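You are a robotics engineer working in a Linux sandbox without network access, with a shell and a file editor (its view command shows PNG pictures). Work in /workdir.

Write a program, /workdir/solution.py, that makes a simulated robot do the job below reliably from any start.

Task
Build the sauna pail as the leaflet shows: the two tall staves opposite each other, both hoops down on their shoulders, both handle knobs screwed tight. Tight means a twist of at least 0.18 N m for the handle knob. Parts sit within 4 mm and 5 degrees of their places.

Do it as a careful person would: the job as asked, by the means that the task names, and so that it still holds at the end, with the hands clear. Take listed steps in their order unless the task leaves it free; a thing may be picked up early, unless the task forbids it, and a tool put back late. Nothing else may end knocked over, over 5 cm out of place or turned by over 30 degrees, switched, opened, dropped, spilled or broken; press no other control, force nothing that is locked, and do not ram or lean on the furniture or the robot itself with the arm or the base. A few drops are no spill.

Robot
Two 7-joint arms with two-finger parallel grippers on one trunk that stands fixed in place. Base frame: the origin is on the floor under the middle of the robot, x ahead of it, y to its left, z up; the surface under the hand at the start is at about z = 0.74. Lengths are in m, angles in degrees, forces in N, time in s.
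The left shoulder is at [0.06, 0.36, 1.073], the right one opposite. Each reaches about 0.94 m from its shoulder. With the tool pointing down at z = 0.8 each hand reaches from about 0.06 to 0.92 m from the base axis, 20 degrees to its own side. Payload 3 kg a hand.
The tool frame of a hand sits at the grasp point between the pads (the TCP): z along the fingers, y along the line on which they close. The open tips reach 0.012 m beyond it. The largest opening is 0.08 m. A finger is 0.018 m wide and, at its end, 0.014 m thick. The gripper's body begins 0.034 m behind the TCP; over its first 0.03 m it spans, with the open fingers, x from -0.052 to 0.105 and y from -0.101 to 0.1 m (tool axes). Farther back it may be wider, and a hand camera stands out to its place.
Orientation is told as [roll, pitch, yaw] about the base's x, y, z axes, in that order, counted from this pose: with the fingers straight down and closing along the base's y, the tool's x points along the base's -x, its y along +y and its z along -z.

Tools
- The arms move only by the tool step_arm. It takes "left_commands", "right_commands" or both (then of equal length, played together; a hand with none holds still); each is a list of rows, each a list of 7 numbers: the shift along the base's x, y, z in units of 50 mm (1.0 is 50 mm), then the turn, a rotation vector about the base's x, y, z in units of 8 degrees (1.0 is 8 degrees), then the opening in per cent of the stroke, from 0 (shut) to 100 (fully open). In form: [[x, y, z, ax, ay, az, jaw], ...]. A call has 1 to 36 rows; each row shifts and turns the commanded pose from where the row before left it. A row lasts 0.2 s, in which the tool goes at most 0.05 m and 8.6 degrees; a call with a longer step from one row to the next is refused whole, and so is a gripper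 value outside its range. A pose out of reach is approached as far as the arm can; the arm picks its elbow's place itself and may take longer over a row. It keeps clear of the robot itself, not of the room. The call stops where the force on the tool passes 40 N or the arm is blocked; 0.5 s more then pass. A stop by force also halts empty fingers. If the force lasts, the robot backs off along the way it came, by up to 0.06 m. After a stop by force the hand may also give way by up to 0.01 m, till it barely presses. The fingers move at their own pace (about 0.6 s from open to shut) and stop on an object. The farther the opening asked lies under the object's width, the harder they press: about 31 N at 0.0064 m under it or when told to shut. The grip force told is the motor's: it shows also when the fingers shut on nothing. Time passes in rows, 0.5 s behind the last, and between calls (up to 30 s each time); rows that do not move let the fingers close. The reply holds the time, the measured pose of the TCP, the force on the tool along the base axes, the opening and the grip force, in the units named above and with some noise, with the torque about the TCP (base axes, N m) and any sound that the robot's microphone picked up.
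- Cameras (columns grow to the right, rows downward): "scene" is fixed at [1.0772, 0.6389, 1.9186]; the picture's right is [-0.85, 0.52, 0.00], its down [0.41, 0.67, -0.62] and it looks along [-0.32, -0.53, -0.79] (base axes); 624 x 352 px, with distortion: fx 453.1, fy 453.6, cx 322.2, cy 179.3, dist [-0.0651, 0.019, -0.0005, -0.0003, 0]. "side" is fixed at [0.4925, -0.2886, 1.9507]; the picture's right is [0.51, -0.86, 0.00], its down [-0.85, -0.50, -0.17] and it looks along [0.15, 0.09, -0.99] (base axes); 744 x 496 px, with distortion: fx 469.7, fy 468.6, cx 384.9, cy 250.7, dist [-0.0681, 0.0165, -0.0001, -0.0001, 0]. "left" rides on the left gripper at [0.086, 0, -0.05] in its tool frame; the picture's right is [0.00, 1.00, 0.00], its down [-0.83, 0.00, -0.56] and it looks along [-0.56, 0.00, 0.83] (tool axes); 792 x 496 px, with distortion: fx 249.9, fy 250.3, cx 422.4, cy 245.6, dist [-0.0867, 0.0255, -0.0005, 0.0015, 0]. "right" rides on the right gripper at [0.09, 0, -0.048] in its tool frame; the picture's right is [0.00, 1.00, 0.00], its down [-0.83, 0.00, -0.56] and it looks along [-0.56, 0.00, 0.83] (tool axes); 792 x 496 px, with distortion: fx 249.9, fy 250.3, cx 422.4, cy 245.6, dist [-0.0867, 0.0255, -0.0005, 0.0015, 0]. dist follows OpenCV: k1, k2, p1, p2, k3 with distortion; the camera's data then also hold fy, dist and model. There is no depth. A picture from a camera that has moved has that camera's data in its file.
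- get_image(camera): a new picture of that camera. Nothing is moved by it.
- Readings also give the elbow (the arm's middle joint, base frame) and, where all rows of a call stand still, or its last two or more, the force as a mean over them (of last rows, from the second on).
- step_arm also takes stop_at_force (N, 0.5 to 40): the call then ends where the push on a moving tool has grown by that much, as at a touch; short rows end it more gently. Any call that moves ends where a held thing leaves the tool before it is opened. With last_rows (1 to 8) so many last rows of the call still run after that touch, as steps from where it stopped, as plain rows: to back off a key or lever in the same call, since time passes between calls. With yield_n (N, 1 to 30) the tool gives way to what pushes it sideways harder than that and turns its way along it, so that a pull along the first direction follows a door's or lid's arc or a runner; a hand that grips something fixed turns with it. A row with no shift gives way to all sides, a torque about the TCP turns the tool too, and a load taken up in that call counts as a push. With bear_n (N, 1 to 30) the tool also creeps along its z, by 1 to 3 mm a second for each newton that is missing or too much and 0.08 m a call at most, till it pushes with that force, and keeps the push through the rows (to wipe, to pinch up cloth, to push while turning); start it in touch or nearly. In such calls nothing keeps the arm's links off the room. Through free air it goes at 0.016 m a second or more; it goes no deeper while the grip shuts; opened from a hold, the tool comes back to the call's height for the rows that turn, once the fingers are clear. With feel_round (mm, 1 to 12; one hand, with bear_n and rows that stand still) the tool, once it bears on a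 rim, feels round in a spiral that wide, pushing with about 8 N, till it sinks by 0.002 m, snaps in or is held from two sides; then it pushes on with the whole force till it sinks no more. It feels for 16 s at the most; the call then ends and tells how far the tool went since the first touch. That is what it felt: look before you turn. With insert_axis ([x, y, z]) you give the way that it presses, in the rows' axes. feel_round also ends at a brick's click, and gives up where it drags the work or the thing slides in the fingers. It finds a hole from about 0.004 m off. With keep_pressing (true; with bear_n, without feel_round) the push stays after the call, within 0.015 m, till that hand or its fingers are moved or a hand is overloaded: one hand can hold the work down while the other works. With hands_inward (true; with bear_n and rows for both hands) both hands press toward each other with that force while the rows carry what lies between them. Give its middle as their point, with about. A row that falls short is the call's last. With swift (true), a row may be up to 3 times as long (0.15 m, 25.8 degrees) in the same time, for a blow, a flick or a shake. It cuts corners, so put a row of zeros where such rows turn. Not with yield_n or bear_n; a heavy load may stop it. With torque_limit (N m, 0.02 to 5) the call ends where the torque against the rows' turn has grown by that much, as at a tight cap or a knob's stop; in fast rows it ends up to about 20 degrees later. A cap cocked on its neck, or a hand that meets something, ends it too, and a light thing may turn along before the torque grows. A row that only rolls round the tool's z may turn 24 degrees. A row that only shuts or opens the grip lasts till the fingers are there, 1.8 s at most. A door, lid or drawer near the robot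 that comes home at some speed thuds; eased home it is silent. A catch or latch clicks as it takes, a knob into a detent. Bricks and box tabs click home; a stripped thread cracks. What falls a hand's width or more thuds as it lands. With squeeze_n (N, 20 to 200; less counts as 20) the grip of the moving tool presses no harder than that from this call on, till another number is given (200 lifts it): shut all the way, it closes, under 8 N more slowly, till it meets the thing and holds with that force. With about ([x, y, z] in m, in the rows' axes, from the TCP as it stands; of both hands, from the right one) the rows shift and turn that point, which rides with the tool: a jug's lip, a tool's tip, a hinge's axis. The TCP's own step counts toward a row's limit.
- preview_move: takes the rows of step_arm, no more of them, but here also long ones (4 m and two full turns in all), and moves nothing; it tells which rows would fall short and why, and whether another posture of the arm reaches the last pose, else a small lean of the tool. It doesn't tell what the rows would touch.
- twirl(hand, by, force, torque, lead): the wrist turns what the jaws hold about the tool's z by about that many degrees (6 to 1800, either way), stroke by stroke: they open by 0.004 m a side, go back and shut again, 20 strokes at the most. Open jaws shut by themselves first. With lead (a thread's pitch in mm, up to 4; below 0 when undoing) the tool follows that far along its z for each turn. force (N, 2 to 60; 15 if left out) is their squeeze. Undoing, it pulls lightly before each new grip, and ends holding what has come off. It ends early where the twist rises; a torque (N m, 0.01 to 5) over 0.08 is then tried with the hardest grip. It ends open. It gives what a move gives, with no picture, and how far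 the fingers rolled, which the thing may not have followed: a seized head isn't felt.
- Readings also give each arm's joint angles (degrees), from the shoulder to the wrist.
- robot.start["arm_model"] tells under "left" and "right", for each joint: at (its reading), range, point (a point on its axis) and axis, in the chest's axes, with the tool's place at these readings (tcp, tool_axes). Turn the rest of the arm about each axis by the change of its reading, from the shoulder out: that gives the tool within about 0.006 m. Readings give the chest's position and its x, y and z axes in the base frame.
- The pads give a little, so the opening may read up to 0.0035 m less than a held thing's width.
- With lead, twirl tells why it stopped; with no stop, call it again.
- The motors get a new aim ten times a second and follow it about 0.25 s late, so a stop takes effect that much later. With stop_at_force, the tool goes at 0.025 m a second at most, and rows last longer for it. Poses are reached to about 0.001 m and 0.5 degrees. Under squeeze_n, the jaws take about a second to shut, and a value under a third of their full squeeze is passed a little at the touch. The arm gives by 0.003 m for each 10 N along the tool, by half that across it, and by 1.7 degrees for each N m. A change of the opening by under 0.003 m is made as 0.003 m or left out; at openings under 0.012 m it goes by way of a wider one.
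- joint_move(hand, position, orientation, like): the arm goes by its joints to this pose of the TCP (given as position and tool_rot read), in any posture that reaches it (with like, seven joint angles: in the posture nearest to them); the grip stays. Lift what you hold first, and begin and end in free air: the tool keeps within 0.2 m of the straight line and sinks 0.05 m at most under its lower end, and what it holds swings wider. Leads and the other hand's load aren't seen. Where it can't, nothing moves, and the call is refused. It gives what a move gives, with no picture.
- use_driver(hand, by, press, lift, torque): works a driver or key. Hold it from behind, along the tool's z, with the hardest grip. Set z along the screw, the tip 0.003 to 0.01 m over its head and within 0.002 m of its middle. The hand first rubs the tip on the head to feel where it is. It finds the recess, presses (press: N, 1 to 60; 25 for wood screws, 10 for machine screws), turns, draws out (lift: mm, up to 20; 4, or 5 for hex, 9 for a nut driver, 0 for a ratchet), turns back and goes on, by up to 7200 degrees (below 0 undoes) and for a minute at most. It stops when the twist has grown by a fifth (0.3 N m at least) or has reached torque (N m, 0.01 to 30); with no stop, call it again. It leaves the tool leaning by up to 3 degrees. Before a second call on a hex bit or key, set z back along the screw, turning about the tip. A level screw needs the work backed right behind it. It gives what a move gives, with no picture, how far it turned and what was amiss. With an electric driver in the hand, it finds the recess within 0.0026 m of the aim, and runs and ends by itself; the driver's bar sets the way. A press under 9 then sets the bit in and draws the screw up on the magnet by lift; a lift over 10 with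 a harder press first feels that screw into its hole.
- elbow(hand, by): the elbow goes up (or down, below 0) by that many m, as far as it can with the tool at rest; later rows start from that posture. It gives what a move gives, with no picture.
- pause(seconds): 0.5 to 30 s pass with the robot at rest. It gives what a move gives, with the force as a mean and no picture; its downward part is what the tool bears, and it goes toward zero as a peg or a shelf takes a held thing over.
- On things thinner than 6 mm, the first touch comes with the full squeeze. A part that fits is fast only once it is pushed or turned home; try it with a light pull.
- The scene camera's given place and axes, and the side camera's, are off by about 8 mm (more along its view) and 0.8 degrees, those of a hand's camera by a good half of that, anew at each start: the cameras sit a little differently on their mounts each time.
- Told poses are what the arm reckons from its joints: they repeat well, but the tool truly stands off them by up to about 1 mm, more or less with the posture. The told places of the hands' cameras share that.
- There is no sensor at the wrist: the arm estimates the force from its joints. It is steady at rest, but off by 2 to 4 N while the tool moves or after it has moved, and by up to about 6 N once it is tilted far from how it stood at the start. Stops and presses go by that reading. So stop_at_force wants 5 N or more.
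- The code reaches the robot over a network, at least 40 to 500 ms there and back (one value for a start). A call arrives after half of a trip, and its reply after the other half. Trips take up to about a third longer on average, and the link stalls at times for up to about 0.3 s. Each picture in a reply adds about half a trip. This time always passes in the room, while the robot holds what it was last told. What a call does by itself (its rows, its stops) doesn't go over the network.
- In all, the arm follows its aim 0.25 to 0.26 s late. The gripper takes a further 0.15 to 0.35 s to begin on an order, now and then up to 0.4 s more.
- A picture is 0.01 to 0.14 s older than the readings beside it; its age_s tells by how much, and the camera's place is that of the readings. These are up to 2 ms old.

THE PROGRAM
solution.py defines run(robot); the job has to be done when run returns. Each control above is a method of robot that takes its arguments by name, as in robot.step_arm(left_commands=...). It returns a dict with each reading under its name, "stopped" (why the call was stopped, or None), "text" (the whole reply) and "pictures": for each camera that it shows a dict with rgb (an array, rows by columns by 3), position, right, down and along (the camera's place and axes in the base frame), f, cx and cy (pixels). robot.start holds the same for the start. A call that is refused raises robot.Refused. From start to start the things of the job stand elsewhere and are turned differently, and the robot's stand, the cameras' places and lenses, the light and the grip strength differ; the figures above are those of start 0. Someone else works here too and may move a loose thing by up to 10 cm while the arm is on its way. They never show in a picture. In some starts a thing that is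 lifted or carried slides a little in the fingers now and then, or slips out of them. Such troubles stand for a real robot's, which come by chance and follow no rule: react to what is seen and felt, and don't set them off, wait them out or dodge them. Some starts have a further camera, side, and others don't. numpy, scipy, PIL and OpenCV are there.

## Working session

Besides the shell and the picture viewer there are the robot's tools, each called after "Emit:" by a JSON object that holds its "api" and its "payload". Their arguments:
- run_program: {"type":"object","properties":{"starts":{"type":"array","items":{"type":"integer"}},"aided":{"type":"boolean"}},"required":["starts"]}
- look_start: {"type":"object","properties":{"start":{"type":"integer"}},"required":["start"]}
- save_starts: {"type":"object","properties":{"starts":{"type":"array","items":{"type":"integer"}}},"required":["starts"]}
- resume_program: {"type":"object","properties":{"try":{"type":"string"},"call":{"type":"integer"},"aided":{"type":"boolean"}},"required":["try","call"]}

Start 0 reads:
clock: 0.0
left_position: [0.6395, 0.2705, 1.0652]
left_tool_rot: [0.0, 0.0, -0.1]
left_contact_force: [0.0, 0.0, 0.0]
left_moment: [0.0, 0.0, 0.0]
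left_gripper_width: 0.0801
left_gripper_force: 0.1
left_joint angles: [4.5, 6.9, 4.4, 110.7, -0.6, 62.4, 9.1]
left_elbow: [0.1792, 0.3441, 1.377]
right_position: [0.5465, -0.2118, 1.0097]
right_tool_rot: [0.0, 0.0, -0.1]
right_contact_force: [0.0, 0.0, 0.0]
right_moment: [0.0, 0.0, 0.0]
right_gripper_width: 0.0801
right_gripper_force: 0.1
right_joint angles: [12.4, -2.4, 4.6, 131.0, 0.2, 51.4, 16.8]
right_elbow: [0.1259, -0.3391, 1.3922]
chest position: [-0.0001, -0.0002, 1.0731]
chest axes: [[1.0, -0.0004, 0.0], [0.0004, 1.0, 0.0], [0.0, 0.0, 1.0]]
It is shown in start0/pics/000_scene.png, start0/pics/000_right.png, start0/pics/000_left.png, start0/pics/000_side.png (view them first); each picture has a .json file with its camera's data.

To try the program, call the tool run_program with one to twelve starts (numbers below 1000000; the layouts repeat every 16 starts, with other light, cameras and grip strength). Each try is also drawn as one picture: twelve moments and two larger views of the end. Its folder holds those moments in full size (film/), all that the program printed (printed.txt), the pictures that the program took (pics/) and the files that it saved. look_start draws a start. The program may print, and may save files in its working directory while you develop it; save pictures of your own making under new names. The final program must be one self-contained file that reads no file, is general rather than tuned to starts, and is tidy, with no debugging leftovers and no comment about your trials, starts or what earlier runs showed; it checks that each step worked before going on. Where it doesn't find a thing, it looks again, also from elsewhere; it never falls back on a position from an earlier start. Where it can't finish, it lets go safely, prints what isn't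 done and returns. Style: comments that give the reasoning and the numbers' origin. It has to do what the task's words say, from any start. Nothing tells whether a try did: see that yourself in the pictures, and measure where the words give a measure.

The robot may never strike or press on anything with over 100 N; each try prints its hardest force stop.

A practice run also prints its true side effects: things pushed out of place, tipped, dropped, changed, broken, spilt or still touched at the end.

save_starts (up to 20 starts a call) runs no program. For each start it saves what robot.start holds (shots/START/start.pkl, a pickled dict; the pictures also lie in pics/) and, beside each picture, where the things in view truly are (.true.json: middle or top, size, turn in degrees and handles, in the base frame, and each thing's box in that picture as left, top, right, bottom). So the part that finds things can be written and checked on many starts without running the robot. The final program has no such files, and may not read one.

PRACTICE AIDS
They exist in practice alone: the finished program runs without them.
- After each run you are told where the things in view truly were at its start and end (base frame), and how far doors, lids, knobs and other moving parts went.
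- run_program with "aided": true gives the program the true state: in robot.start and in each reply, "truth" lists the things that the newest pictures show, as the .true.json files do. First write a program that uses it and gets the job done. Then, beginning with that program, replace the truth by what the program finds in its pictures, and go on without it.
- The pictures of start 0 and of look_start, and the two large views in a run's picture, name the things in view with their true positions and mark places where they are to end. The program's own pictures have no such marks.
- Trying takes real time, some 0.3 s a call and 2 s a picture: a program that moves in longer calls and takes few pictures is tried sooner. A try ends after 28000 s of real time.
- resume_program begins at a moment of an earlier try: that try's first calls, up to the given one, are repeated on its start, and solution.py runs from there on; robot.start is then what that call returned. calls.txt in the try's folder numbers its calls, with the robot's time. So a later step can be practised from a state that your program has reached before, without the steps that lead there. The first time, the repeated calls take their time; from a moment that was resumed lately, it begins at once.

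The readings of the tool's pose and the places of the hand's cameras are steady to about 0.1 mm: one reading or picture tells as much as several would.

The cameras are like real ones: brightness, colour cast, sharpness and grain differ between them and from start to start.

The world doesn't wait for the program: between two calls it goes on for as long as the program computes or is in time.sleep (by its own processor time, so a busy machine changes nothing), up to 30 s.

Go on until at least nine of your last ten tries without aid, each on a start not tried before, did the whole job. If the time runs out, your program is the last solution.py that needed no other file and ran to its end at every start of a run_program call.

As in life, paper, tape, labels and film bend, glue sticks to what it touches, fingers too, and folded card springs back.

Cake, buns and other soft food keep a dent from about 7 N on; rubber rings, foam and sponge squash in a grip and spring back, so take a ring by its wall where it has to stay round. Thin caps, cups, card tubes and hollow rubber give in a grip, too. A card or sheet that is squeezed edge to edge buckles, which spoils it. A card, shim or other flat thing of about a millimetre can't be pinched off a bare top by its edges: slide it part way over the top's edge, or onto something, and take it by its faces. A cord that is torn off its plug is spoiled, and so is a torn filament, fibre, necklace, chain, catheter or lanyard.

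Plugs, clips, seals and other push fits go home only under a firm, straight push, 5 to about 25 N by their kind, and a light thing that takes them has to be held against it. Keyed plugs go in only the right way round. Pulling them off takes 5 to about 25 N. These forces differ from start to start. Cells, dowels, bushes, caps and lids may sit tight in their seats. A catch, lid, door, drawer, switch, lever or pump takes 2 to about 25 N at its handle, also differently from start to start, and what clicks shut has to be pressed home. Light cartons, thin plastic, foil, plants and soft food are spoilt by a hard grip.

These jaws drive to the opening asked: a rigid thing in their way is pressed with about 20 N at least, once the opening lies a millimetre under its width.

```bash
cd /workdir; ls -laR . | head -60; cat start0/pics/*.json | head -200; nproc; free -g; python3 -V; pip list 2>/dev/null | head -50
```

```text
.:
total 16
drwxr-xr-x  4 agent agent 4096 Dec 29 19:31 .
drwxr-xr-x 22 root  root  4096 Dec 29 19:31 ..
drwxr-xr-x  2 agent agent 4096 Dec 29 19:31 pics
drwxr-xr-x  3 agent agent 4096 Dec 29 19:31 start0

./pics:
total 8
drwxr-xr-x 2 agent agent 4096 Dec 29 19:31 .
drwxr-xr-x 4 agent agent 4096 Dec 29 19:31 ..

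./start0:
total 12
drwxr-xr-x 3 agent agent 4096 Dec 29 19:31 .
drwxr-xr-x 4 agent agent 4096 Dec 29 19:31 ..
drwxr-xr-x 2 agent agent 4096 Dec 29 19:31 pics

./start0/pics:
total 1876
drwxr-xr-x 2 agent agent   4096 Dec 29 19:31 .
drwxr-xr-x 3 agent agent   4096 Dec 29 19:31 ..
-rw-r--r-- 1 agent agent    273 Jan  1  1970 000_left.json
-rw-r--r-- 1 agent agent 555330 Jan  1  1970 000_left.png
-rw-r--r-- 1 agent agent    275 Jan  1  1970 000_right.json
-rw-r--r-- 1 agent agent 448422 Jan  1  1970 000_right.png
-rw-r--r-- 1 agent agent    276 Jan  1  1970 000_scene.json
-rw-r--r-- 1 agent agent 313321 Jan  1  1970 000_scene.png
-rw-r--r-- 1 agent agent    279 Jan  1  1970 000_side.json
-rw-r--r-- 1 agent agent 569714 Jan  1  1970 000_side.png
{"position": [0.5543, 0.2699, 1.1158], "right": [0.0018, 1.0, -0.0], "down": [0.8267, -0.0014, 0.5627], "along": [0.5627, -0.0011, -0.8267], "f": 249.9, "cx": 422.4, "cy": 245.6, "fy": 250.3, "dist": [-0.0867, 0.0255, -0.0005, 0.0015, 0], "model": "radial", "age_s": 0.048}{"position": [0.4563, -0.2104, 1.0589], "right": [0.0019, 1.0, 0.0001], "down": [0.8271, -0.0016, 0.5621], "along": [0.5621, -0.001, -0.8271], "f": 249.9, "cx": 422.4, "cy": 245.6, "fy": 250.3, "dist": [-0.0867, 0.0255, -0.0005, 0.0015, 0], "model": "radial", "age_s": 0.052}{"position": [1.0772, 0.6389, 1.9186], "right": [-0.853, 0.5219, 0.0], "down": [0.4105, 0.6709, -0.6176], "along": [-0.3223, -0.5268, -0.7865], "f": 453.1, "cx": 322.2, "cy": 179.3, "fy": 453.6, "dist": [-0.0651, 0.019, -0.0005, -0.0003, 0], "model": "radial", "age_s": 0.033}{"position": [0.4925, -0.2886, 1.9507], "right": [0.5059, -0.8626, 0.0], "down": [-0.8502, -0.4986, -0.1691], "along": [0.1458, 0.0855, -0.9856], "f": 469.7, "cx": 384.9, "cy": 250.7, "fy": 468.6, "dist": [-0.0681, 0.0165, -0.0001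, -0.0001, 0], "model": "radial", "age_s": 0.023}2
               total        used        free      shared  buff/cache   available
Mem:               3           0           3           0           0           3
Swap:              0           0           0
Python 3.13.15
```

View /workdir/start0/pics/000_scene.png

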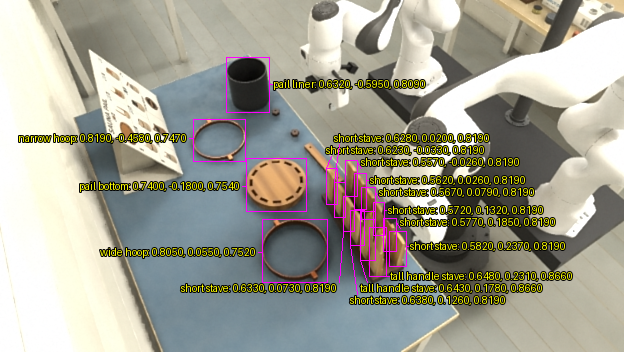

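View /workdir/start0/pics/000_right.png

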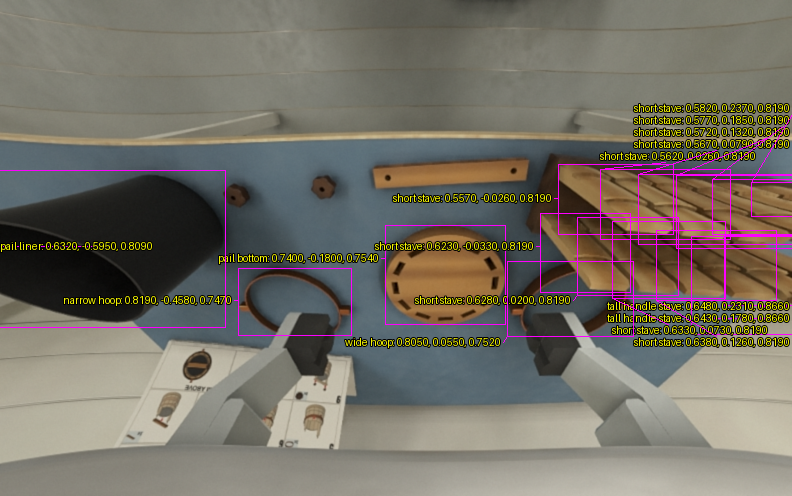

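View /workdir/start0/pics/000_left.png

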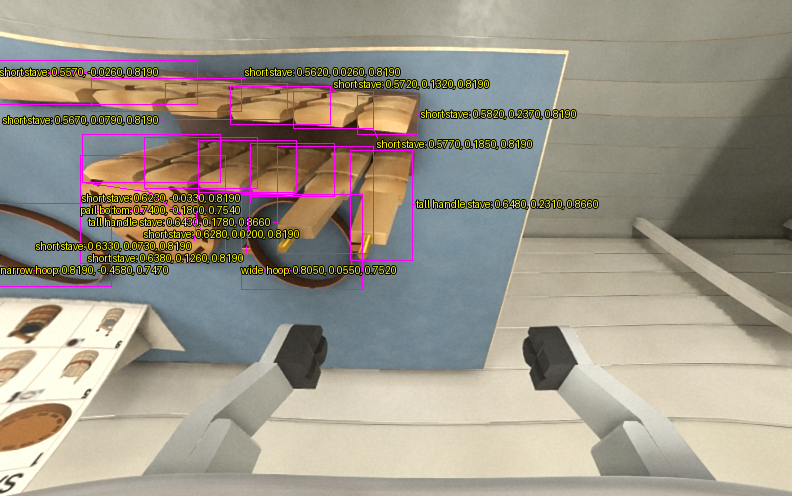

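View /workdir/start0/pics/000_side.png

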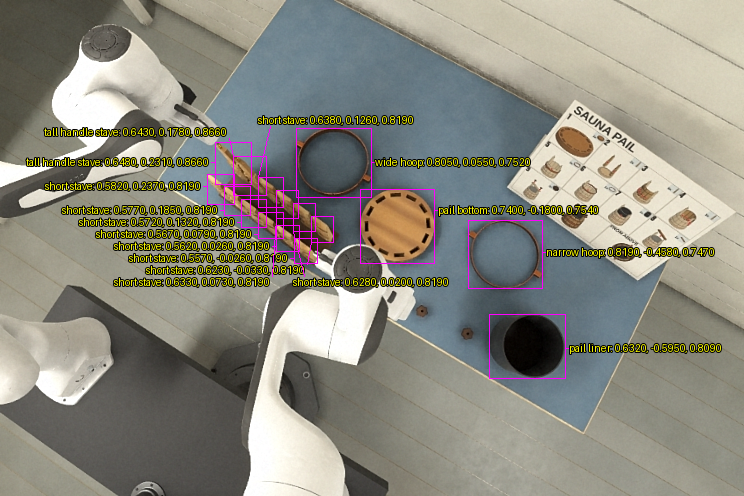

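Emit:
{"api": "save_starts", "payload": {"starts": [0,1,2,3,4,5,6,7,8,9,10,11,12,13,14,15]}}

```text
shots/0: start.pkl, pics/000_scene.true.json, pics/000_right.true.json, pics/000_left.true.json, pics/000_side.true.json
shots/1: start.pkl, pics/000_scene.true.json, pics/000_right.true.json, pics/000_left.true.json, pics/000_side.true.json
shots/2: start.pkl, pics/000_scene.true.json, pics/000_right.true.json, pics/000_left.true.json, pics/000_side.true.json
shots/3: start.pkl, pics/000_scene.true.json, pics/000_right.true.json, pics/000_left.true.json, pics/000_side.true.json
shots/4: start.pkl, pics/000_scene.true.json, pics/000_right.true.json, pics/000_left.true.json, pics/000_side.true.json
shots/5: start.pkl, pics/000_scene.true.json, pics/000_right.true.json, pics/000_left.true.json, pics/000_side.true.json
shots/6: start.pkl, pics/000_scene.true.json, pics/000_right.true.json, pics/000_left.true.json, pics/000_side.true.json
shots/7: start.pkl, pics/000_scene.true.json, pics/000_right.true.json, pics/000_left.true.json, pics/000_side.true.json
shots/8: start.pkl, pics/000_scene.true.json, pics/000_right.true.json, pics/000_left.true.json, pics/000_side.true.json
shots/9: start.pkl, pics/000_scene.true.json, pics/000_right.true.json, pics/000_left.true.json, pics/000_side.true.json
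shots/10: start.pkl, pics/000_scene.true.json, pics/000_right.true.json, pics/000_left.true.json, pics/000_side.true.json
shots/11: start.pkl, pics/000_scene.true.json, pics/000_right.true.json, pics/000_left.true.json, pics/000_side.true.json
shots/12: start.pkl, pics/000_scene.true.json, pics/000_right.true.json, pics/000_left.true.json, pics/000_side.true.json
shots/13: start.pkl, pics/000_scene.true.json, pics/000_right.true.json, pics/000_left.true.json, pics/000_side.true.json
shots/14: start.pkl, pics/000_scene.true.json, pics/000_right.true.json, pics/000_left.true.json, pics/000_side.true.json
shots/15: start.pkl, pics/000_scene.true.json, pics/000_right.true.json, pics/000_left.true.json, pics/000_side.true.json
```

```bash
cd /workdir; python3 -c "
import numpy, scipy, cv2, PIL
print(numpy.__version__, scipy.__version__, cv2.__version__, PIL.__version__)
try:
    import matplotlib; print(matplotlib.__version__)
except Exception as e: print(e)
try:
    import numba; print(numba.__version__)
except Exception as e: print(e)
"; which gcc g++
```

```text
2.3.5 1.16.1 4.12.0 12.3.0
No module named 'matplotlib'
No module named 'numba'which: no gcc in (/usr/local/sbin:/usr/local/bin:/usr/sbin:/usr/bin:/sbin:/bin)
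which: no g++ in (/usr/local/sbin:/usr/local/bin:/usr/sbin:/usr/bin:/sbin:/bin)
```

```bash
cd /workdir; ls shots/0/pics; for c in scene right left side; do cat shots/0/pics/000_$c.true.json; echo; done | head -c 9000; python3 -c "
import pickle
s=pickle.load(open('shots/0/start.pkl','rb'))
for k,v in s.items():
    if k=='pictures':
        for c,p in v.items(): print(c,{a:(b.shape if hasattr(b,'shape') and a=='rgb' else b) for a,b in p.items()})
    else: print(k,repr(v))
"
```

```text
000_left.json
000_left.png
000_left.true.json
000_right.json
000_right.png
000_right.true.json
000_scene.json
000_scene.png
000_scene.true.json
000_side.json
000_side.png
000_side.true.json
{"time_s": 0.0, "things": [{"name": "pail bottom", "centre": [0.74, -0.18, 0.754], "size": [0.19, 0.19, 0.028], "yaw": -86.0, "tilt": 0, "foot_top_z": [0.74, 0.768], "box": [246, 158, 306, 211]}, {"name": "tall handle stave", "centre": [0.648, 0.231, 0.866], "size": [0.048, 0.02, 0.238], "yaw": 85.0, "tilt": 0, "foot_top_z": [0.747, 0.985], "box": [369, 227, 386, 276]}, {"name": "short stave", "centre": [0.557, -0.026, 0.819], "size": [0.048, 0.02, 0.145], "yaw": 85.0, "tilt": 0, "foot_top_z": [0.747, 0.892], "box": [345, 160, 357, 196]}, {"name": "short stave", "centre": [0.562, 0.026, 0.819], "size": [0.048, 0.02, 0.145], "yaw": 85.0, "tilt": 0, "foot_top_z": [0.747, 0.892], "box": [354, 173, 366, 209]}, {"name": "short stave", "centre": [0.567, 0.079, 0.819], "size": [0.048, 0.02, 0.145], "yaw": 85.0, "tilt": 0, "foot_top_z": [0.747, 0.892], "box": [361, 187, 375, 219]}, {"name": "short stave", "centre": [0.572, 0.132, 0.819], "size": [0.048, 0.02, 0.145], "yaw": 85.0, "tilt": 0, "foot_top_z": [0.747, 0.892], "box": [373, 202, 384, 235]}, {"name": "short stave", "centre": [0.577, 0.185, 0.819], "size":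 [0.048, 0.02, 0.145], "yaw": 85.0, "tilt": 0, "foot_top_z": [0.747, 0.892], "box": [383, 218, 396, 251]}, {"name": "tall handle stave", "centre": [0.643, 0.178, 0.866], "size": [0.048, 0.02, 0.238], "yaw": 85.0, "tilt": 0, "foot_top_z": [0.747, 0.985], "box": [360, 211, 375, 260]}, {"name": "short stave", "centre": [0.582, 0.237, 0.819], "size": [0.048, 0.02, 0.145], "yaw": 85.0, "tilt": 0, "foot_top_z": [0.747, 0.892], "box": [389, 231, 406, 266]}, {"name": "short stave", "centre": [0.623, -0.033, 0.819], "size": [0.048, 0.02, 0.145], "yaw": 85.0, "tilt": 0, "foot_top_z": [0.747, 0.892], "box": [326, 168, 337, 204]}, {"name": "short stave", "centre": [0.628, 0.02, 0.819], "size": [0.048, 0.02, 0.145], "yaw": 85.0, "tilt": 0, "foot_top_z": [0.747, 0.892], "box": [334, 182, 345, 217]}, {"name": "short stave", "centre": [0.633, 0.073, 0.819], "size": [0.048, 0.02, 0.145], "yaw": 85.0, "tilt": 0, "foot_top_z": [0.747, 0.892], "box": [343, 196, 354, 231]}, {"name": "short stave", "centre": [0.638, 0.126, 0.819], "size": [0.048, 0.02, 0.145], "yaw": 85.0, "tilt": 0, "foot_top_z": [0.747, 0.892], "box": [350, 210, 364, 245]}, {"name": "wide hoop", "centre": [0.805, 0.055, 0.752], "size": [0.222, 0.186, 0.024], "yaw": -88.0, "tilt": 0, "foot_top_z": [0.74, 0.764], "box": [262, 219, 327, 282]}, {"name": "narrow hoop", "centre": [0.819, -0.458, 0.747], "size": [0.214, 0.178, 0.014], "yaw": -91.0, "tilt": 0, "foot_top_z": [0.74, 0.754], "box": [193, 119, 245, 161]}, {"name": "pail liner", "centre": [0.632, -0.595, 0.809], "size": [0.142, 0.142, 0.139], "yaw": -89.0, "tilt": 0, "foot_top_z": [0.74, 0.879], "box": [226, 57, 269, 112]}]}
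{"time_s": 0.0, "things": [{"name": "pail bottom", "centre": [0.74, -0.18, 0.754], "size": [0.19, 0.19, 0.028], "yaw": -86.0, "tilt": 0, "foot_top_z": [0.74, 0.768], "box": [385, 225, 505, 324]}, {"name": "tall handle stave", "centre": [0.648, 0.231, 0.866], "size": [0.048, 0.02, 0.238], "yaw": 85.0, "tilt": 0, "foot_top_z": [0.747, 0.985], "box": [724, 235, 855, 305]}, {"name": "short stave", "centre": [0.557, -0.026, 0.819], "size": [0.048, 0.02, 0.145], "yaw": 85.0, "tilt": 0, "foot_top_z": [0.747, 0.892], "box": [558, 164, 673, 234]}, {"name": "short stave", "centre": [0.562, 0.026, 0.819], "size": [0.048, 0.02, 0.145], "yaw": 85.0, "tilt": 0, "foot_top_z": [0.747, 0.892], "box": [600, 169, 730, 239]}, {"name": "short stave", "centre": [0.567, 0.079, 0.819], "size": [0.048, 0.02, 0.145], "yaw": 85.0, "tilt": 0, "foot_top_z": [0.747, 0.892], "box": [638, 174, 794, 244]}, {"name": "short stave", "centre": [0.572, 0.132, 0.819], "size": [0.048, 0.02, 0.145], "yaw": 85.0, "tilt": 0, "foot_top_z": [0.747, 0.892], "box": [676, 175, 856, 248]}, {"name": "short stave", "centre": [0.577, 0.185, 0.819], "size": [0.048, 0.02, 0.145], "yaw": 85.0, "tilt": 0, "foot_top_z": [0.747, 0.892], "box": [712, 179, 855, 234]}, {"name": "tall handle stave", "centre": [0.643, 0.178, 0.866], "size": [0.048, 0.02, 0.238], "yaw": 85.0, "tilt": 0, "foot_top_z": [0.747, 0.985], "box": [691, 236, 857, 334]}, {"name": "short stave", "centre": [0.582, 0.237, 0.819], "size": [0.048, 0.02, 0.145], "yaw": 85.0, "tilt": 0, "foot_top_z": [0.747, 0.892], "box": [751, 182, 855, 216]}, {"name": "short stave", "centre": [0.623, -0.033, 0.819], "size": [0.048, 0.02, 0.145], "yaw": 85.0, "tilt": 0, "foot_top_z": [0.747, 0.892], "box": [540, 213, 630, 292]}, {"name": "short stave", "centre": [0.628, 0.02, 0.819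], "size": [0.048, 0.02, 0.145], "yaw": 85.0, "tilt": 0, "foot_top_z": [0.747, 0.892], "box": [577, 217, 678, 295]}, {"name": "short stave", "centre": [0.633, 0.073, 0.819], "size": [0.048, 0.02, 0.145], "yaw": 85.0, "tilt": 0, "foot_top_z": [0.747, 0.892], "box": [612, 221, 725, 298]}, {"name": "short stave", "centre": [0.638, 0.126, 0.819], "size": [0.048, 0.02, 0.145], "yaw": 85.0, "tilt": 0, "foot_top_z": [0.747, 0.892], "box": [656, 230, 776, 300]}, {"name": "wide hoop", "centre": [0.805, 0.055, 0.752], "size": [0.222, 0.186, 0.024], "yaw": -88.0, "tilt": 0, "foot_top_z": [0.74, 0.764], "box": [507, 261, 633, 336]}, {"name": "narrow hoop", "centre": [0.819, -0.458, 0.747], "size": [0.214, 0.178, 0.014], "yaw": -91.0, "tilt": 0, "foot_top_z": [0.74, 0.754], "box": [238, 268, 351, 335]}, {"name": "pail liner", "centre": [0.632, -0.595, 0.809], "size": [0.142, 0.142, 0.139], "yaw": -89.0, "tilt": 0, "foot_top_z": [0.74, 0.879], "box": [-5, 170, 225, 327]}]}
{"time_s": 0.0, "things": [{"name": "pail bottom", "centre": [0.74, -0.18, 0.754], "size": [0.19, 0.19, 0.028], "yaw": -86.0, "tilt": 0, "foot_top_z": [0.74, 0.768], "box": [80, 155, 225, 263]}, {"name": "tall handle stave", "centre": [0.648, 0.231, 0.866], "size": [0.048, 0.02, 0.238], "yaw": 85.0, "tilt": 0, "foot_top_z": [0.747, 0.985], "box": [350, 150, 412, 260]}, {"name": "short stave", "centre": [0.557, -0.026, 0.819], "size": [0.048, 0.02, 0.145], "yaw": 85.0, "tilt": 0, "foot_top_z": [0.747, 0.892], "box": [-10, 60, 197, 104]}, {"name": "short stave", "centre": [0.562, 0.026, 0.819], "size": [0.048, 0.02, 0.145], "yaw": 85.0, "tilt": 0, "foot_top_z": [0.747, 0.892], "box": [91, 78, 241, 111]}, {"name": "short stave", "centre": [0.567, 0.079, 0.819], "size": [0.048, 0.02, 0.145], "yaw": 85.0, "tilt": 0, "foot_top_z":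 [0.747, 0.892], "box": [165, 83, 287, 119]}, {"name": "short stave", "centre": [0.572, 0.132, 0.819], "size": [0.048, 0.02, 0.145], "yaw": 85.0, "tilt": 0, "foot_top_z": [0.747, 0.892], "box": [230, 86, 330, 124]}, {"name": "short stave", "centre": [0.577, 0.185, 0.819], "size": [0.048, 0.02, 0.145], "yaw": 85.0, "tilt": 0, "foot_top_z": [0.747, 0.892], "box": [293, 91, 373, 128]}, {"name": "tall handle stave", "centre": [0.643, 0.178, 0.866], "size": [0.048, 0.02, 0.238], "yaw": 85.0, "tilt": 0, "foot_top_z": [0.747, 0.985], "box": [277, 146, 373, 253]}, {"name": "short stave", "centre": [0.582, 0.237, 0.819], "size": [0.048, 0.02, 0.145], "yaw": 85.0, "tilt": 0, "foot_top_z": [0.747, 0.892], "box": [357, 95, 417, 134]}, {"name": "short stave", "centre": [0.623, -0.033, 0.819], "size": [0.048, 0.02, 0.145], "yaw": 85.0, "tilt": 0, "foot_top_z": [0.747, 0.892], "box": [82, 134, 220, 182]}, {"name": "short stave", "centre": [0.628, 0.02, 0.819], "size": [0.048, 0.02, 0.145], "yaw": 85.0, "tilt": 0, "foot_top_z": [0.747, 0.892], "box": [144, 137, 257, 188]}, {"name": "short stave", "centre": [0.633, 0.073, 0.819], "size": [0.048, 0.02, 0.145], "yaw": 85.0, "tilt": 0, "foot_top_z": [0.747, 0.892], "box": [198, 140, 296, 192]}, {"name": "short stave", "centre": [0.638, 0.126, 0.819], "size": [0.048, 0.02, 0.145], "yaw": 85.0, "tilt": 0, "foot_top_z": [0.747, 0.892], "box": [250, 143, 334, 196]}, {"name": "wide hoop", "centre": [0.805, 0.055, 0.752], "size": [0.222, 0.186, 0.024], "yaw": -88.0, "tilt": 0, "foot_top_z": [0.74, 0.764], "box": [241, 194, 362, 289]}, {"name": "narrow hoop", "centre": [0.819, -0.458, 0.747], "size": [0.214, 0.178, 0.014], "yaw": -91.0, "tilt": 0, "foot_top_z": [0.74, 0.754], "box": [-2, 203, 111, 286]}, {"name": "pail liner", "centre": [0.632, -0.595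, 0.809], "size": [0.142, 0.142, 0.139], "yaw": -89.0, "tilt": 0, "foot_top_z": [0.74, 0.879]}]}
{"time_s": 0.0, "things": [{"name": "pail bottom", "centre": [0.74, -0.18, 0.754], "size": [0.19, 0.19, 0.028], "yaw": -86.0, "tilt": 0, "foot_top_z": [0.74, 0.768], "box": [360, 189, 434, 263]}, {"name": "tall handle stave", "centre": [0.648, 0.231, 0.866], "size": [0.048, 0.02, 0.238], "yaw": 85.0, "tilt": 0, "foot_top_z": [0.747, 0.985], "box": [215, 142, 251, 184]}, {"name": "short stave", "centre": [0.557, -0.026, 0.819], "size": [0.048, 0.02, 0.145], "yaw": 85.0, "tilt": 0, "foot_top_z": [0.747, 0.892], "box": [294, 238, 317, 263]}, {"name": "short stave", "centre": [0.562, 0.026, 0.819], "size": [0.048, 0.02, 0.145], "yaw": 85.0, "tilt": 0, "foot_top_z": [0.747, 0.892], "box": [276, 225, 299, 2stopped None
text 'clock: 0.0\nleft_position: [0.6395, 0.2705, 1.0652]\nleft_tool_rot: [0.0, 0.0, -0.1]\nleft_contact_force: [0.0, 0.0, 0.0]\nleft_moment: [0.0, 0.0, 0.0]\nleft_gripper_width: 0.0801\nleft_gripper_force: 0.1\nleft_joint angles: [4.5, 6.9, 4.4, 110.7, -0.6, 62.4, 9.1]\nleft_elbow: [0.1792, 0.3441, 1.377]\nright_position: [0.5465, -0.2118, 1.0097]\nright_tool_rot: [0.0, 0.0, -0.1]\nright_contact_force: [0.0, 0.0, 0.0]\nright_moment: [0.0, 0.0, 0.0]\nright_gripper_width: 0.0801\nright_gripper_force: 0.1\nright_joint angles: [12.4, -2.4, 4.6, 131.0, 0.2, 51.4, 16.8]\nright_elbow: [0.1259, -0.3391, 1.3922]\nchest position: [-0.0001, -0.0002, 1.0731]\nchest axes: [[1.0, -0.0004, 0.0], [0.0004, 1.0, 0.0], [0.0, 0.0, 1.0]]'
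clock 0.0
left_position [0.6395, 0.2705, 1.0652]
left_tool_rot [0.0, 0.0, -0.1]
left_contact_force [0.0, 0.0, 0.0]
left_moment [0.0, 0.0, 0.0]
left_gripper_width 0.0801
left_gripper_force 0.1
left_joint angles [4.5, 6.9, 4.4, 110.7, -0.6, 62.4, 9.1]
left_elbow [0.1792, 0.3441, 1.377]
right_position [0.5465, -0.2118, 1.0097]
right_tool_rot [0.0, 0.0, -0.1]
right_contact_force [0.0, 0.0, 0.0]
right_moment [0.0, 0.0, 0.0]
right_gripper_width 0.0801
right_gripper_force 0.1
right_joint angles [12.4, -2.4, 4.6, 131.0, 0.2, 51.4, 16.8]
right_elbow [0.1259, -0.3391, 1.3922]
chest position [-0.0001, -0.0002, 1.0731]
chest axes [[1.0, -0.0004, 0.0], [0.0004, 1.0, 0.0], [0.0, 0.0, 1.0]]
scene {'position': array([1.0772, 0.6389, 1.9186]), 'right': array([-0.853 ,  0.5219,  0.    ]), 'down': array([ 0.4105,  0.6709, -0.6176]), 'along': array([-0.3223, -0.5268, -0.7865]), 'f': 453.1, 'cx': 322.2, 'cy': 179.3, 'fy': 453.6, 'dist': array([-0.0651,  0.019 , -0.0005, -0.0003,  0.    ]), 'model': 'radial', 'age_s': 0.033, 'rgb': (352, 624, 3)}
right {'position': array([ 0.4563, -0.2104,  1.0589]), 'right': array([1.9e-03, 1.0e+00, 1.0e-04]), 'down': array([ 0.8271, -0.0016,  0.5621]), 'along': array([ 0.5621, -0.001 , -0.8271]), 'f': 249.9, 'cx': 422.4, 'cy': 245.6, 'fy': 250.3, 'dist': array([-0.0867,  0.0255, -0.0005,  0.0015,  0.    ]), 'model': 'radial', 'age_s': 0.052, 'rgb': (496, 792, 3)}
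left {'position': array([0.5543, 0.2699, 1.1158]), 'right': array([ 0.0018,  1.    , -0.    ]), 'down': array([ 0.8267, -0.0014,  0.5627]), 'along': array([ 0.5627, -0.0011, -0.8267]), 'f': 249.9, 'cx': 422.4, 'cy': 245.6, 'fy': 250.3, 'dist': array([-0.0867,  0.0255, -0.0005,  0.0015,  0.    ]), 'model': 'radial', 'age_s': 0.048, 'rgb': (496, 792, 3)}
side {'position': array([ 0.4925, -0.2886,  1.9507]), 'right': array([ 0.5059, -0.8626,  0.    ]), 'down': array([-0.8502, -0.4986, -0.1691]), 'along': array([ 0.1458,  0.0855, -0.9856]), 'f': 469.7, 'cx': 384.9, 'cy': 250.7, 'fy': 468.6, 'dist': array([-0.0681,  0.0165, -0.0001, -0.0001,  0.    ]), 'model': 'radial', 'age_s': 0.023, 'rgb': (496, 744, 3)}
arm_model {'left': {'at': [4.48, 6.86, 4.44, 110.72, -0.58, 62.43, 9.12], 'range': [[-164.0, 164.0], [-99.0, 99.0], [-164.0, 164.0], [6.0, 174.0], [-164.0, 164.0], [-33.0, 179.0], [-209.0, 119.0]], 'point': [[0.06, 0.36, 0.0], [0.06, 0.36, 0.0], [0.0976, 0.3571, 0.3137], [0.1785, 0.3443, 0.3039], [0.5524, 0.2849, 0.1994], [0.5524, 0.2849, 0.1994], [0.6393, 0.2708, 0.0924]], 'axis': [[0.0, 0.0, -1.0], [0.0781, 0.9969, 0.0], [-0.1191, 0.0093, -0.9928], [0.1545, 0.988, -0.0092], [-0.8752, 0.1412, 0.4627], [0.1591, 0.9873, -0.0003], [-0.0001, 0.0003, 1.0]], 'slides': [False, False, False, False, False, False, False], 'tcp': [0.6393, 0.2708, -0.0076], 'tool_axes': [[-1.0, 0.0007, -0.0001], [0.0007, 1.0, -0.0003], [0.0001, -0.0003, -1.0]]}, 'right': {'at': [12.39, -2.38, 4.56, 130.98, 0.24, 51.44, 16.85], 'range': [[-164.0, 164.0], [-99.0, 99.0], [-164.0, 164.0], [6.0, 174.0], [-164.0, 164.0], [-33.0, 179.0], [-209.0, 119.0]], 'point': [[0.06, -0.36, 0.0], [0.06, -0.36, 0.0], [0.0472, -0.3628, 0.3157], [0.126, -0.3388, 0.3191], [0.4625, -0.2369, 0.144], [0.4625, -0.2369, 0.144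], [0.5466, -0.2115, 0.0369]], 'axis': [[0.0, 0.0, 1.0], [-0.2146, 0.9767, 0.0], [-0.0406, -0.0089, 0.9991], [-0.2915, 0.9566, -0.0033], [0.7481, 0.2258, -0.624], [-0.2889, 0.9574, 0.0], [-0.0009, -0.0002, -1.0]], 'slides': [False, False, False, False, False, False, False], 'tcp': [0.5465, -0.2115, -0.0631], 'tool_axes': [[-1.0, 0.0009, 0.0009], [0.0009, 1.0, -0.0002], [-0.0009, -0.0002, -1.0]]}}
```

```bash
cd /workdir; mkdir -p v; python3 -c "
import pickle, numpy as np, cv2
ims=[]
for i in range(16):
    s=pickle.load(open(f'shots/{i}/start.pkl','rb'))
    p=s['pictures']
    print(i,{c:(p[c]['rgb'].shape[:2],np.round(p[c]['position'],2).tolist(),round(p[c]['f'])) for c in p}, s['left_position'], s['right_position'], s['chest position'] if 'chest position' in s else '')
    im=cv2.resize(p['scene']['rgb'],(624,352)).copy()
    cv2.putText(im,str(i),(10,30),0,1,(255,0,0),2)
    ims.append(im)
for k in range(2):
    m=np.vstack([np.hstack(ims[k*8+r*2:k*8+r*2+2]) for r in range(4)])
    cv2.imwrite(f'v/scenes{k}.png',m[...,::-1])
"
```

```text
0 {'scene': ((352, 624), [1.08, 0.64, 1.92], 453), 'right': ((496, 792), [0.46, -0.21, 1.06], 250), 'left': ((496, 792), [0.55, 0.27, 1.12], 250), 'side': ((496, 744), [0.49, -0.29, 1.95], 470)} [0.6395, 0.2705, 1.0652] [0.5465, -0.2118, 1.0097] [-0.0001, -0.0002, 1.0731]
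1 {'scene': ((352, 624), [0.12, -0.97, 1.44], 425), 'right': ((496, 792), [0.51, -0.35, 1.04], 250), 'left': ((496, 792), [0.43, 0.17, 1.1], 250), 'side': ((496, 744), [0.99, -0.18, 1.92], 517)} [0.5193, 0.1696, 1.0446] [0.5968, -0.3475, 0.9873] [0.0002, 0.0001, 1.0731]
2 {'scene': ((352, 624), [0.16, -1.15, 1.74], 453), 'right': ((496, 792), [0.54, -0.26, 1.13], 250), 'left': ((496, 792), [0.46, 0.22, 1.09], 250), 'side': ((496, 744), [0.97, -0.2, 2.23], 642)} [0.5491, 0.2217, 1.0426] [0.6237, -0.2596, 1.0765] [-0.0001, -0.0001, 1.073]
3 {'scene': ((352, 624), [0.29, -0.86, 1.6], 369), 'right': ((496, 792), [0.55, -0.27, 1.04], 250), 'left': ((496, 792), [0.42, 0.14, 1.06], 250), 'side': ((496, 744), [0.55, -0.16, 1.95], 509)} [0.5101, 0.1384, 1.0093] [0.636, -0.2682, 0.984] [-0.0001, -0.0002, 1.0727]
4 {'scene': ((352, 624), [0.02, -1.46, 1.94], 453), 'right': ((496, 792), [0.49, -0.3, 1.11], 250), 'left': ((496, 792), [0.46, 0.22, 1.03], 250), 'side': ((496, 744), [0.46, -0.43, 1.87], 482)} [0.5475, 0.2217, 0.9838] [0.5732, -0.3001, 1.0602] [0.0, 0.0002, 1.0729]
5 {'scene': ((352, 624), [0.2, -0.83, 1.54], 425), 'right': ((496, 792), [0.46, -0.21, 1.14], 250), 'left': ((496, 792), [0.45, 0.17, 1.1], 250), 'side': ((496, 744), [0.52, -0.24, 1.94], 457)} [0.5401, 0.1723, 1.0523] [0.5481, -0.213, 1.0879] [0.0001, 0.0, 1.073]
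6 {'scene': ((352, 624), [1.08, -0.65, 1.76], 295), 'right': ((496, 792), [0.41, -0.25, 1.05], 250), 'left': ((496, 792), [0.47, 0.25, 1.13], 250), 'side': ((496, 744), [0.36, -0.12, 2.28], 642)} [0.5555, 0.2502, 1.0768] [0.4923, -0.247, 1.0012] [0.0003, 0.0002, 1.0732]
7 {'scene': ((352, 624), [-0.05, -1.13, 1.64], 453), 'right': ((496, 792), [0.44, -0.21, 1.05], 250), 'left': ((496, 792), [0.47, 0.18, 1.04], 250), 'side': ((496, 744), [0.42, -0.42, 1.89], 492)} [0.5603, 0.1824, 0.9897] [0.526, -0.2063, 0.9958] [-0.0, -0.0001, 1.0729]
8 {'scene': ((352, 624), [0.51, -1.1, 1.42], 386), 'right': ((496, 792), [0.38, -0.26, 1.09], 250), 'left': ((496, 792), [0.43, 0.21, 1.08], 250), 'side': ((496, 744), [0.39, -0.48, 1.87], 477)} [0.513, 0.2153, 1.0305] [0.4601, -0.2574, 1.0422] [-0.0, 0.0001, 1.0729]
9 {'scene': ((352, 624), [0.37, -1.03, 1.43], 392), 'right': ((496, 792), [0.5, -0.33, 1.13], 250), 'left': ((496, 792), [0.51, 0.18, 1.06], 250), 'side': ((496, 744), [0.91, -0.24, 1.9], 479)} [0.5931, 0.1829, 1.0113] [0.5902, -0.3272, 1.0817] [0.0, -0.0001, 1.0728]
10 {'scene': ((352, 624), [-0.02, -1.17, 1.59], 453), 'right': ((496, 792), [0.42, -0.24, 1.12], 250), 'left': ((496, 792), [0.49, 0.18, 1.07], 250), 'side': ((496, 744), [0.65, -0.29, 1.91], 419)} [0.5724, 0.1769, 1.018] [0.5032, -0.2421, 1.071] [-0.0002, 0.0, 1.073]
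11 {'scene': ((352, 624), [0.29, -0.84, 1.67], 445), 'right': ((496, 792), [0.5, -0.22, 1.12], 250), 'left': ((496, 792), [0.57, 0.21, 1.14], 250), 'side': ((496, 744), [0.4, -0.27, 1.93], 480)} [0.6576, 0.2093, 1.0904] [0.581, -0.2186, 1.0694] [0.0001, 0.0, 1.0731]
12 {'scene': ((352, 624), [0.01, -0.82, 1.43], 437), 'right': ((496, 792), [0.43, -0.26, 1.14], 250), 'left': ((496, 792), [0.49, 0.28, 1.13], 250), 'side': ((496, 744), [0.31, -0.55, 2.21], 641)} [0.5762, 0.2846, 1.0792] [0.5164, -0.2619, 1.0887] [0.0002, -0.0001, 1.0731]
13 {'scene': ((352, 624), [0.32, -0.87, 1.65], 428), 'right': ((496, 792), [0.53, -0.28, 1.09], 250), 'left': ((496, 792), [0.47, 0.21, 1.14], 250), 'side': ((496, 744), [0.21, -0.28, 2.24], 642)} [0.5523, 0.2074, 1.0932] [0.6202, -0.2751, 1.0376] [0.0, 0.0001, 1.0729]
14 {'scene': ((352, 624), [1.13, -0.74, 1.71], 278), 'right': ((496, 792), [0.39, -0.26, 1.05], 250), 'left': ((496, 792), [0.55, 0.23, 1.11], 250), 'side': ((496, 744), [0.44, -0.38, 1.94], 468)} [0.6366, 0.2303, 1.0605] [0.478, -0.2566, 1.0014] [-0.0, -0.0001, 1.0731]
15 {'scene': ((352, 624), [0.09, -0.78, 1.56], 439), 'right': ((496, 792), [0.46, -0.32, 1.06], 250), 'left': ((496, 792), [0.46, 0.19, 1.08], 250), 'side': ((496, 744), [0.31, -0.27, 2.25], 642)} [0.5511, 0.1951, 1.034] [0.5469, -0.3198, 1.0097] [0.0002, 0.0001, 1.073]
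```

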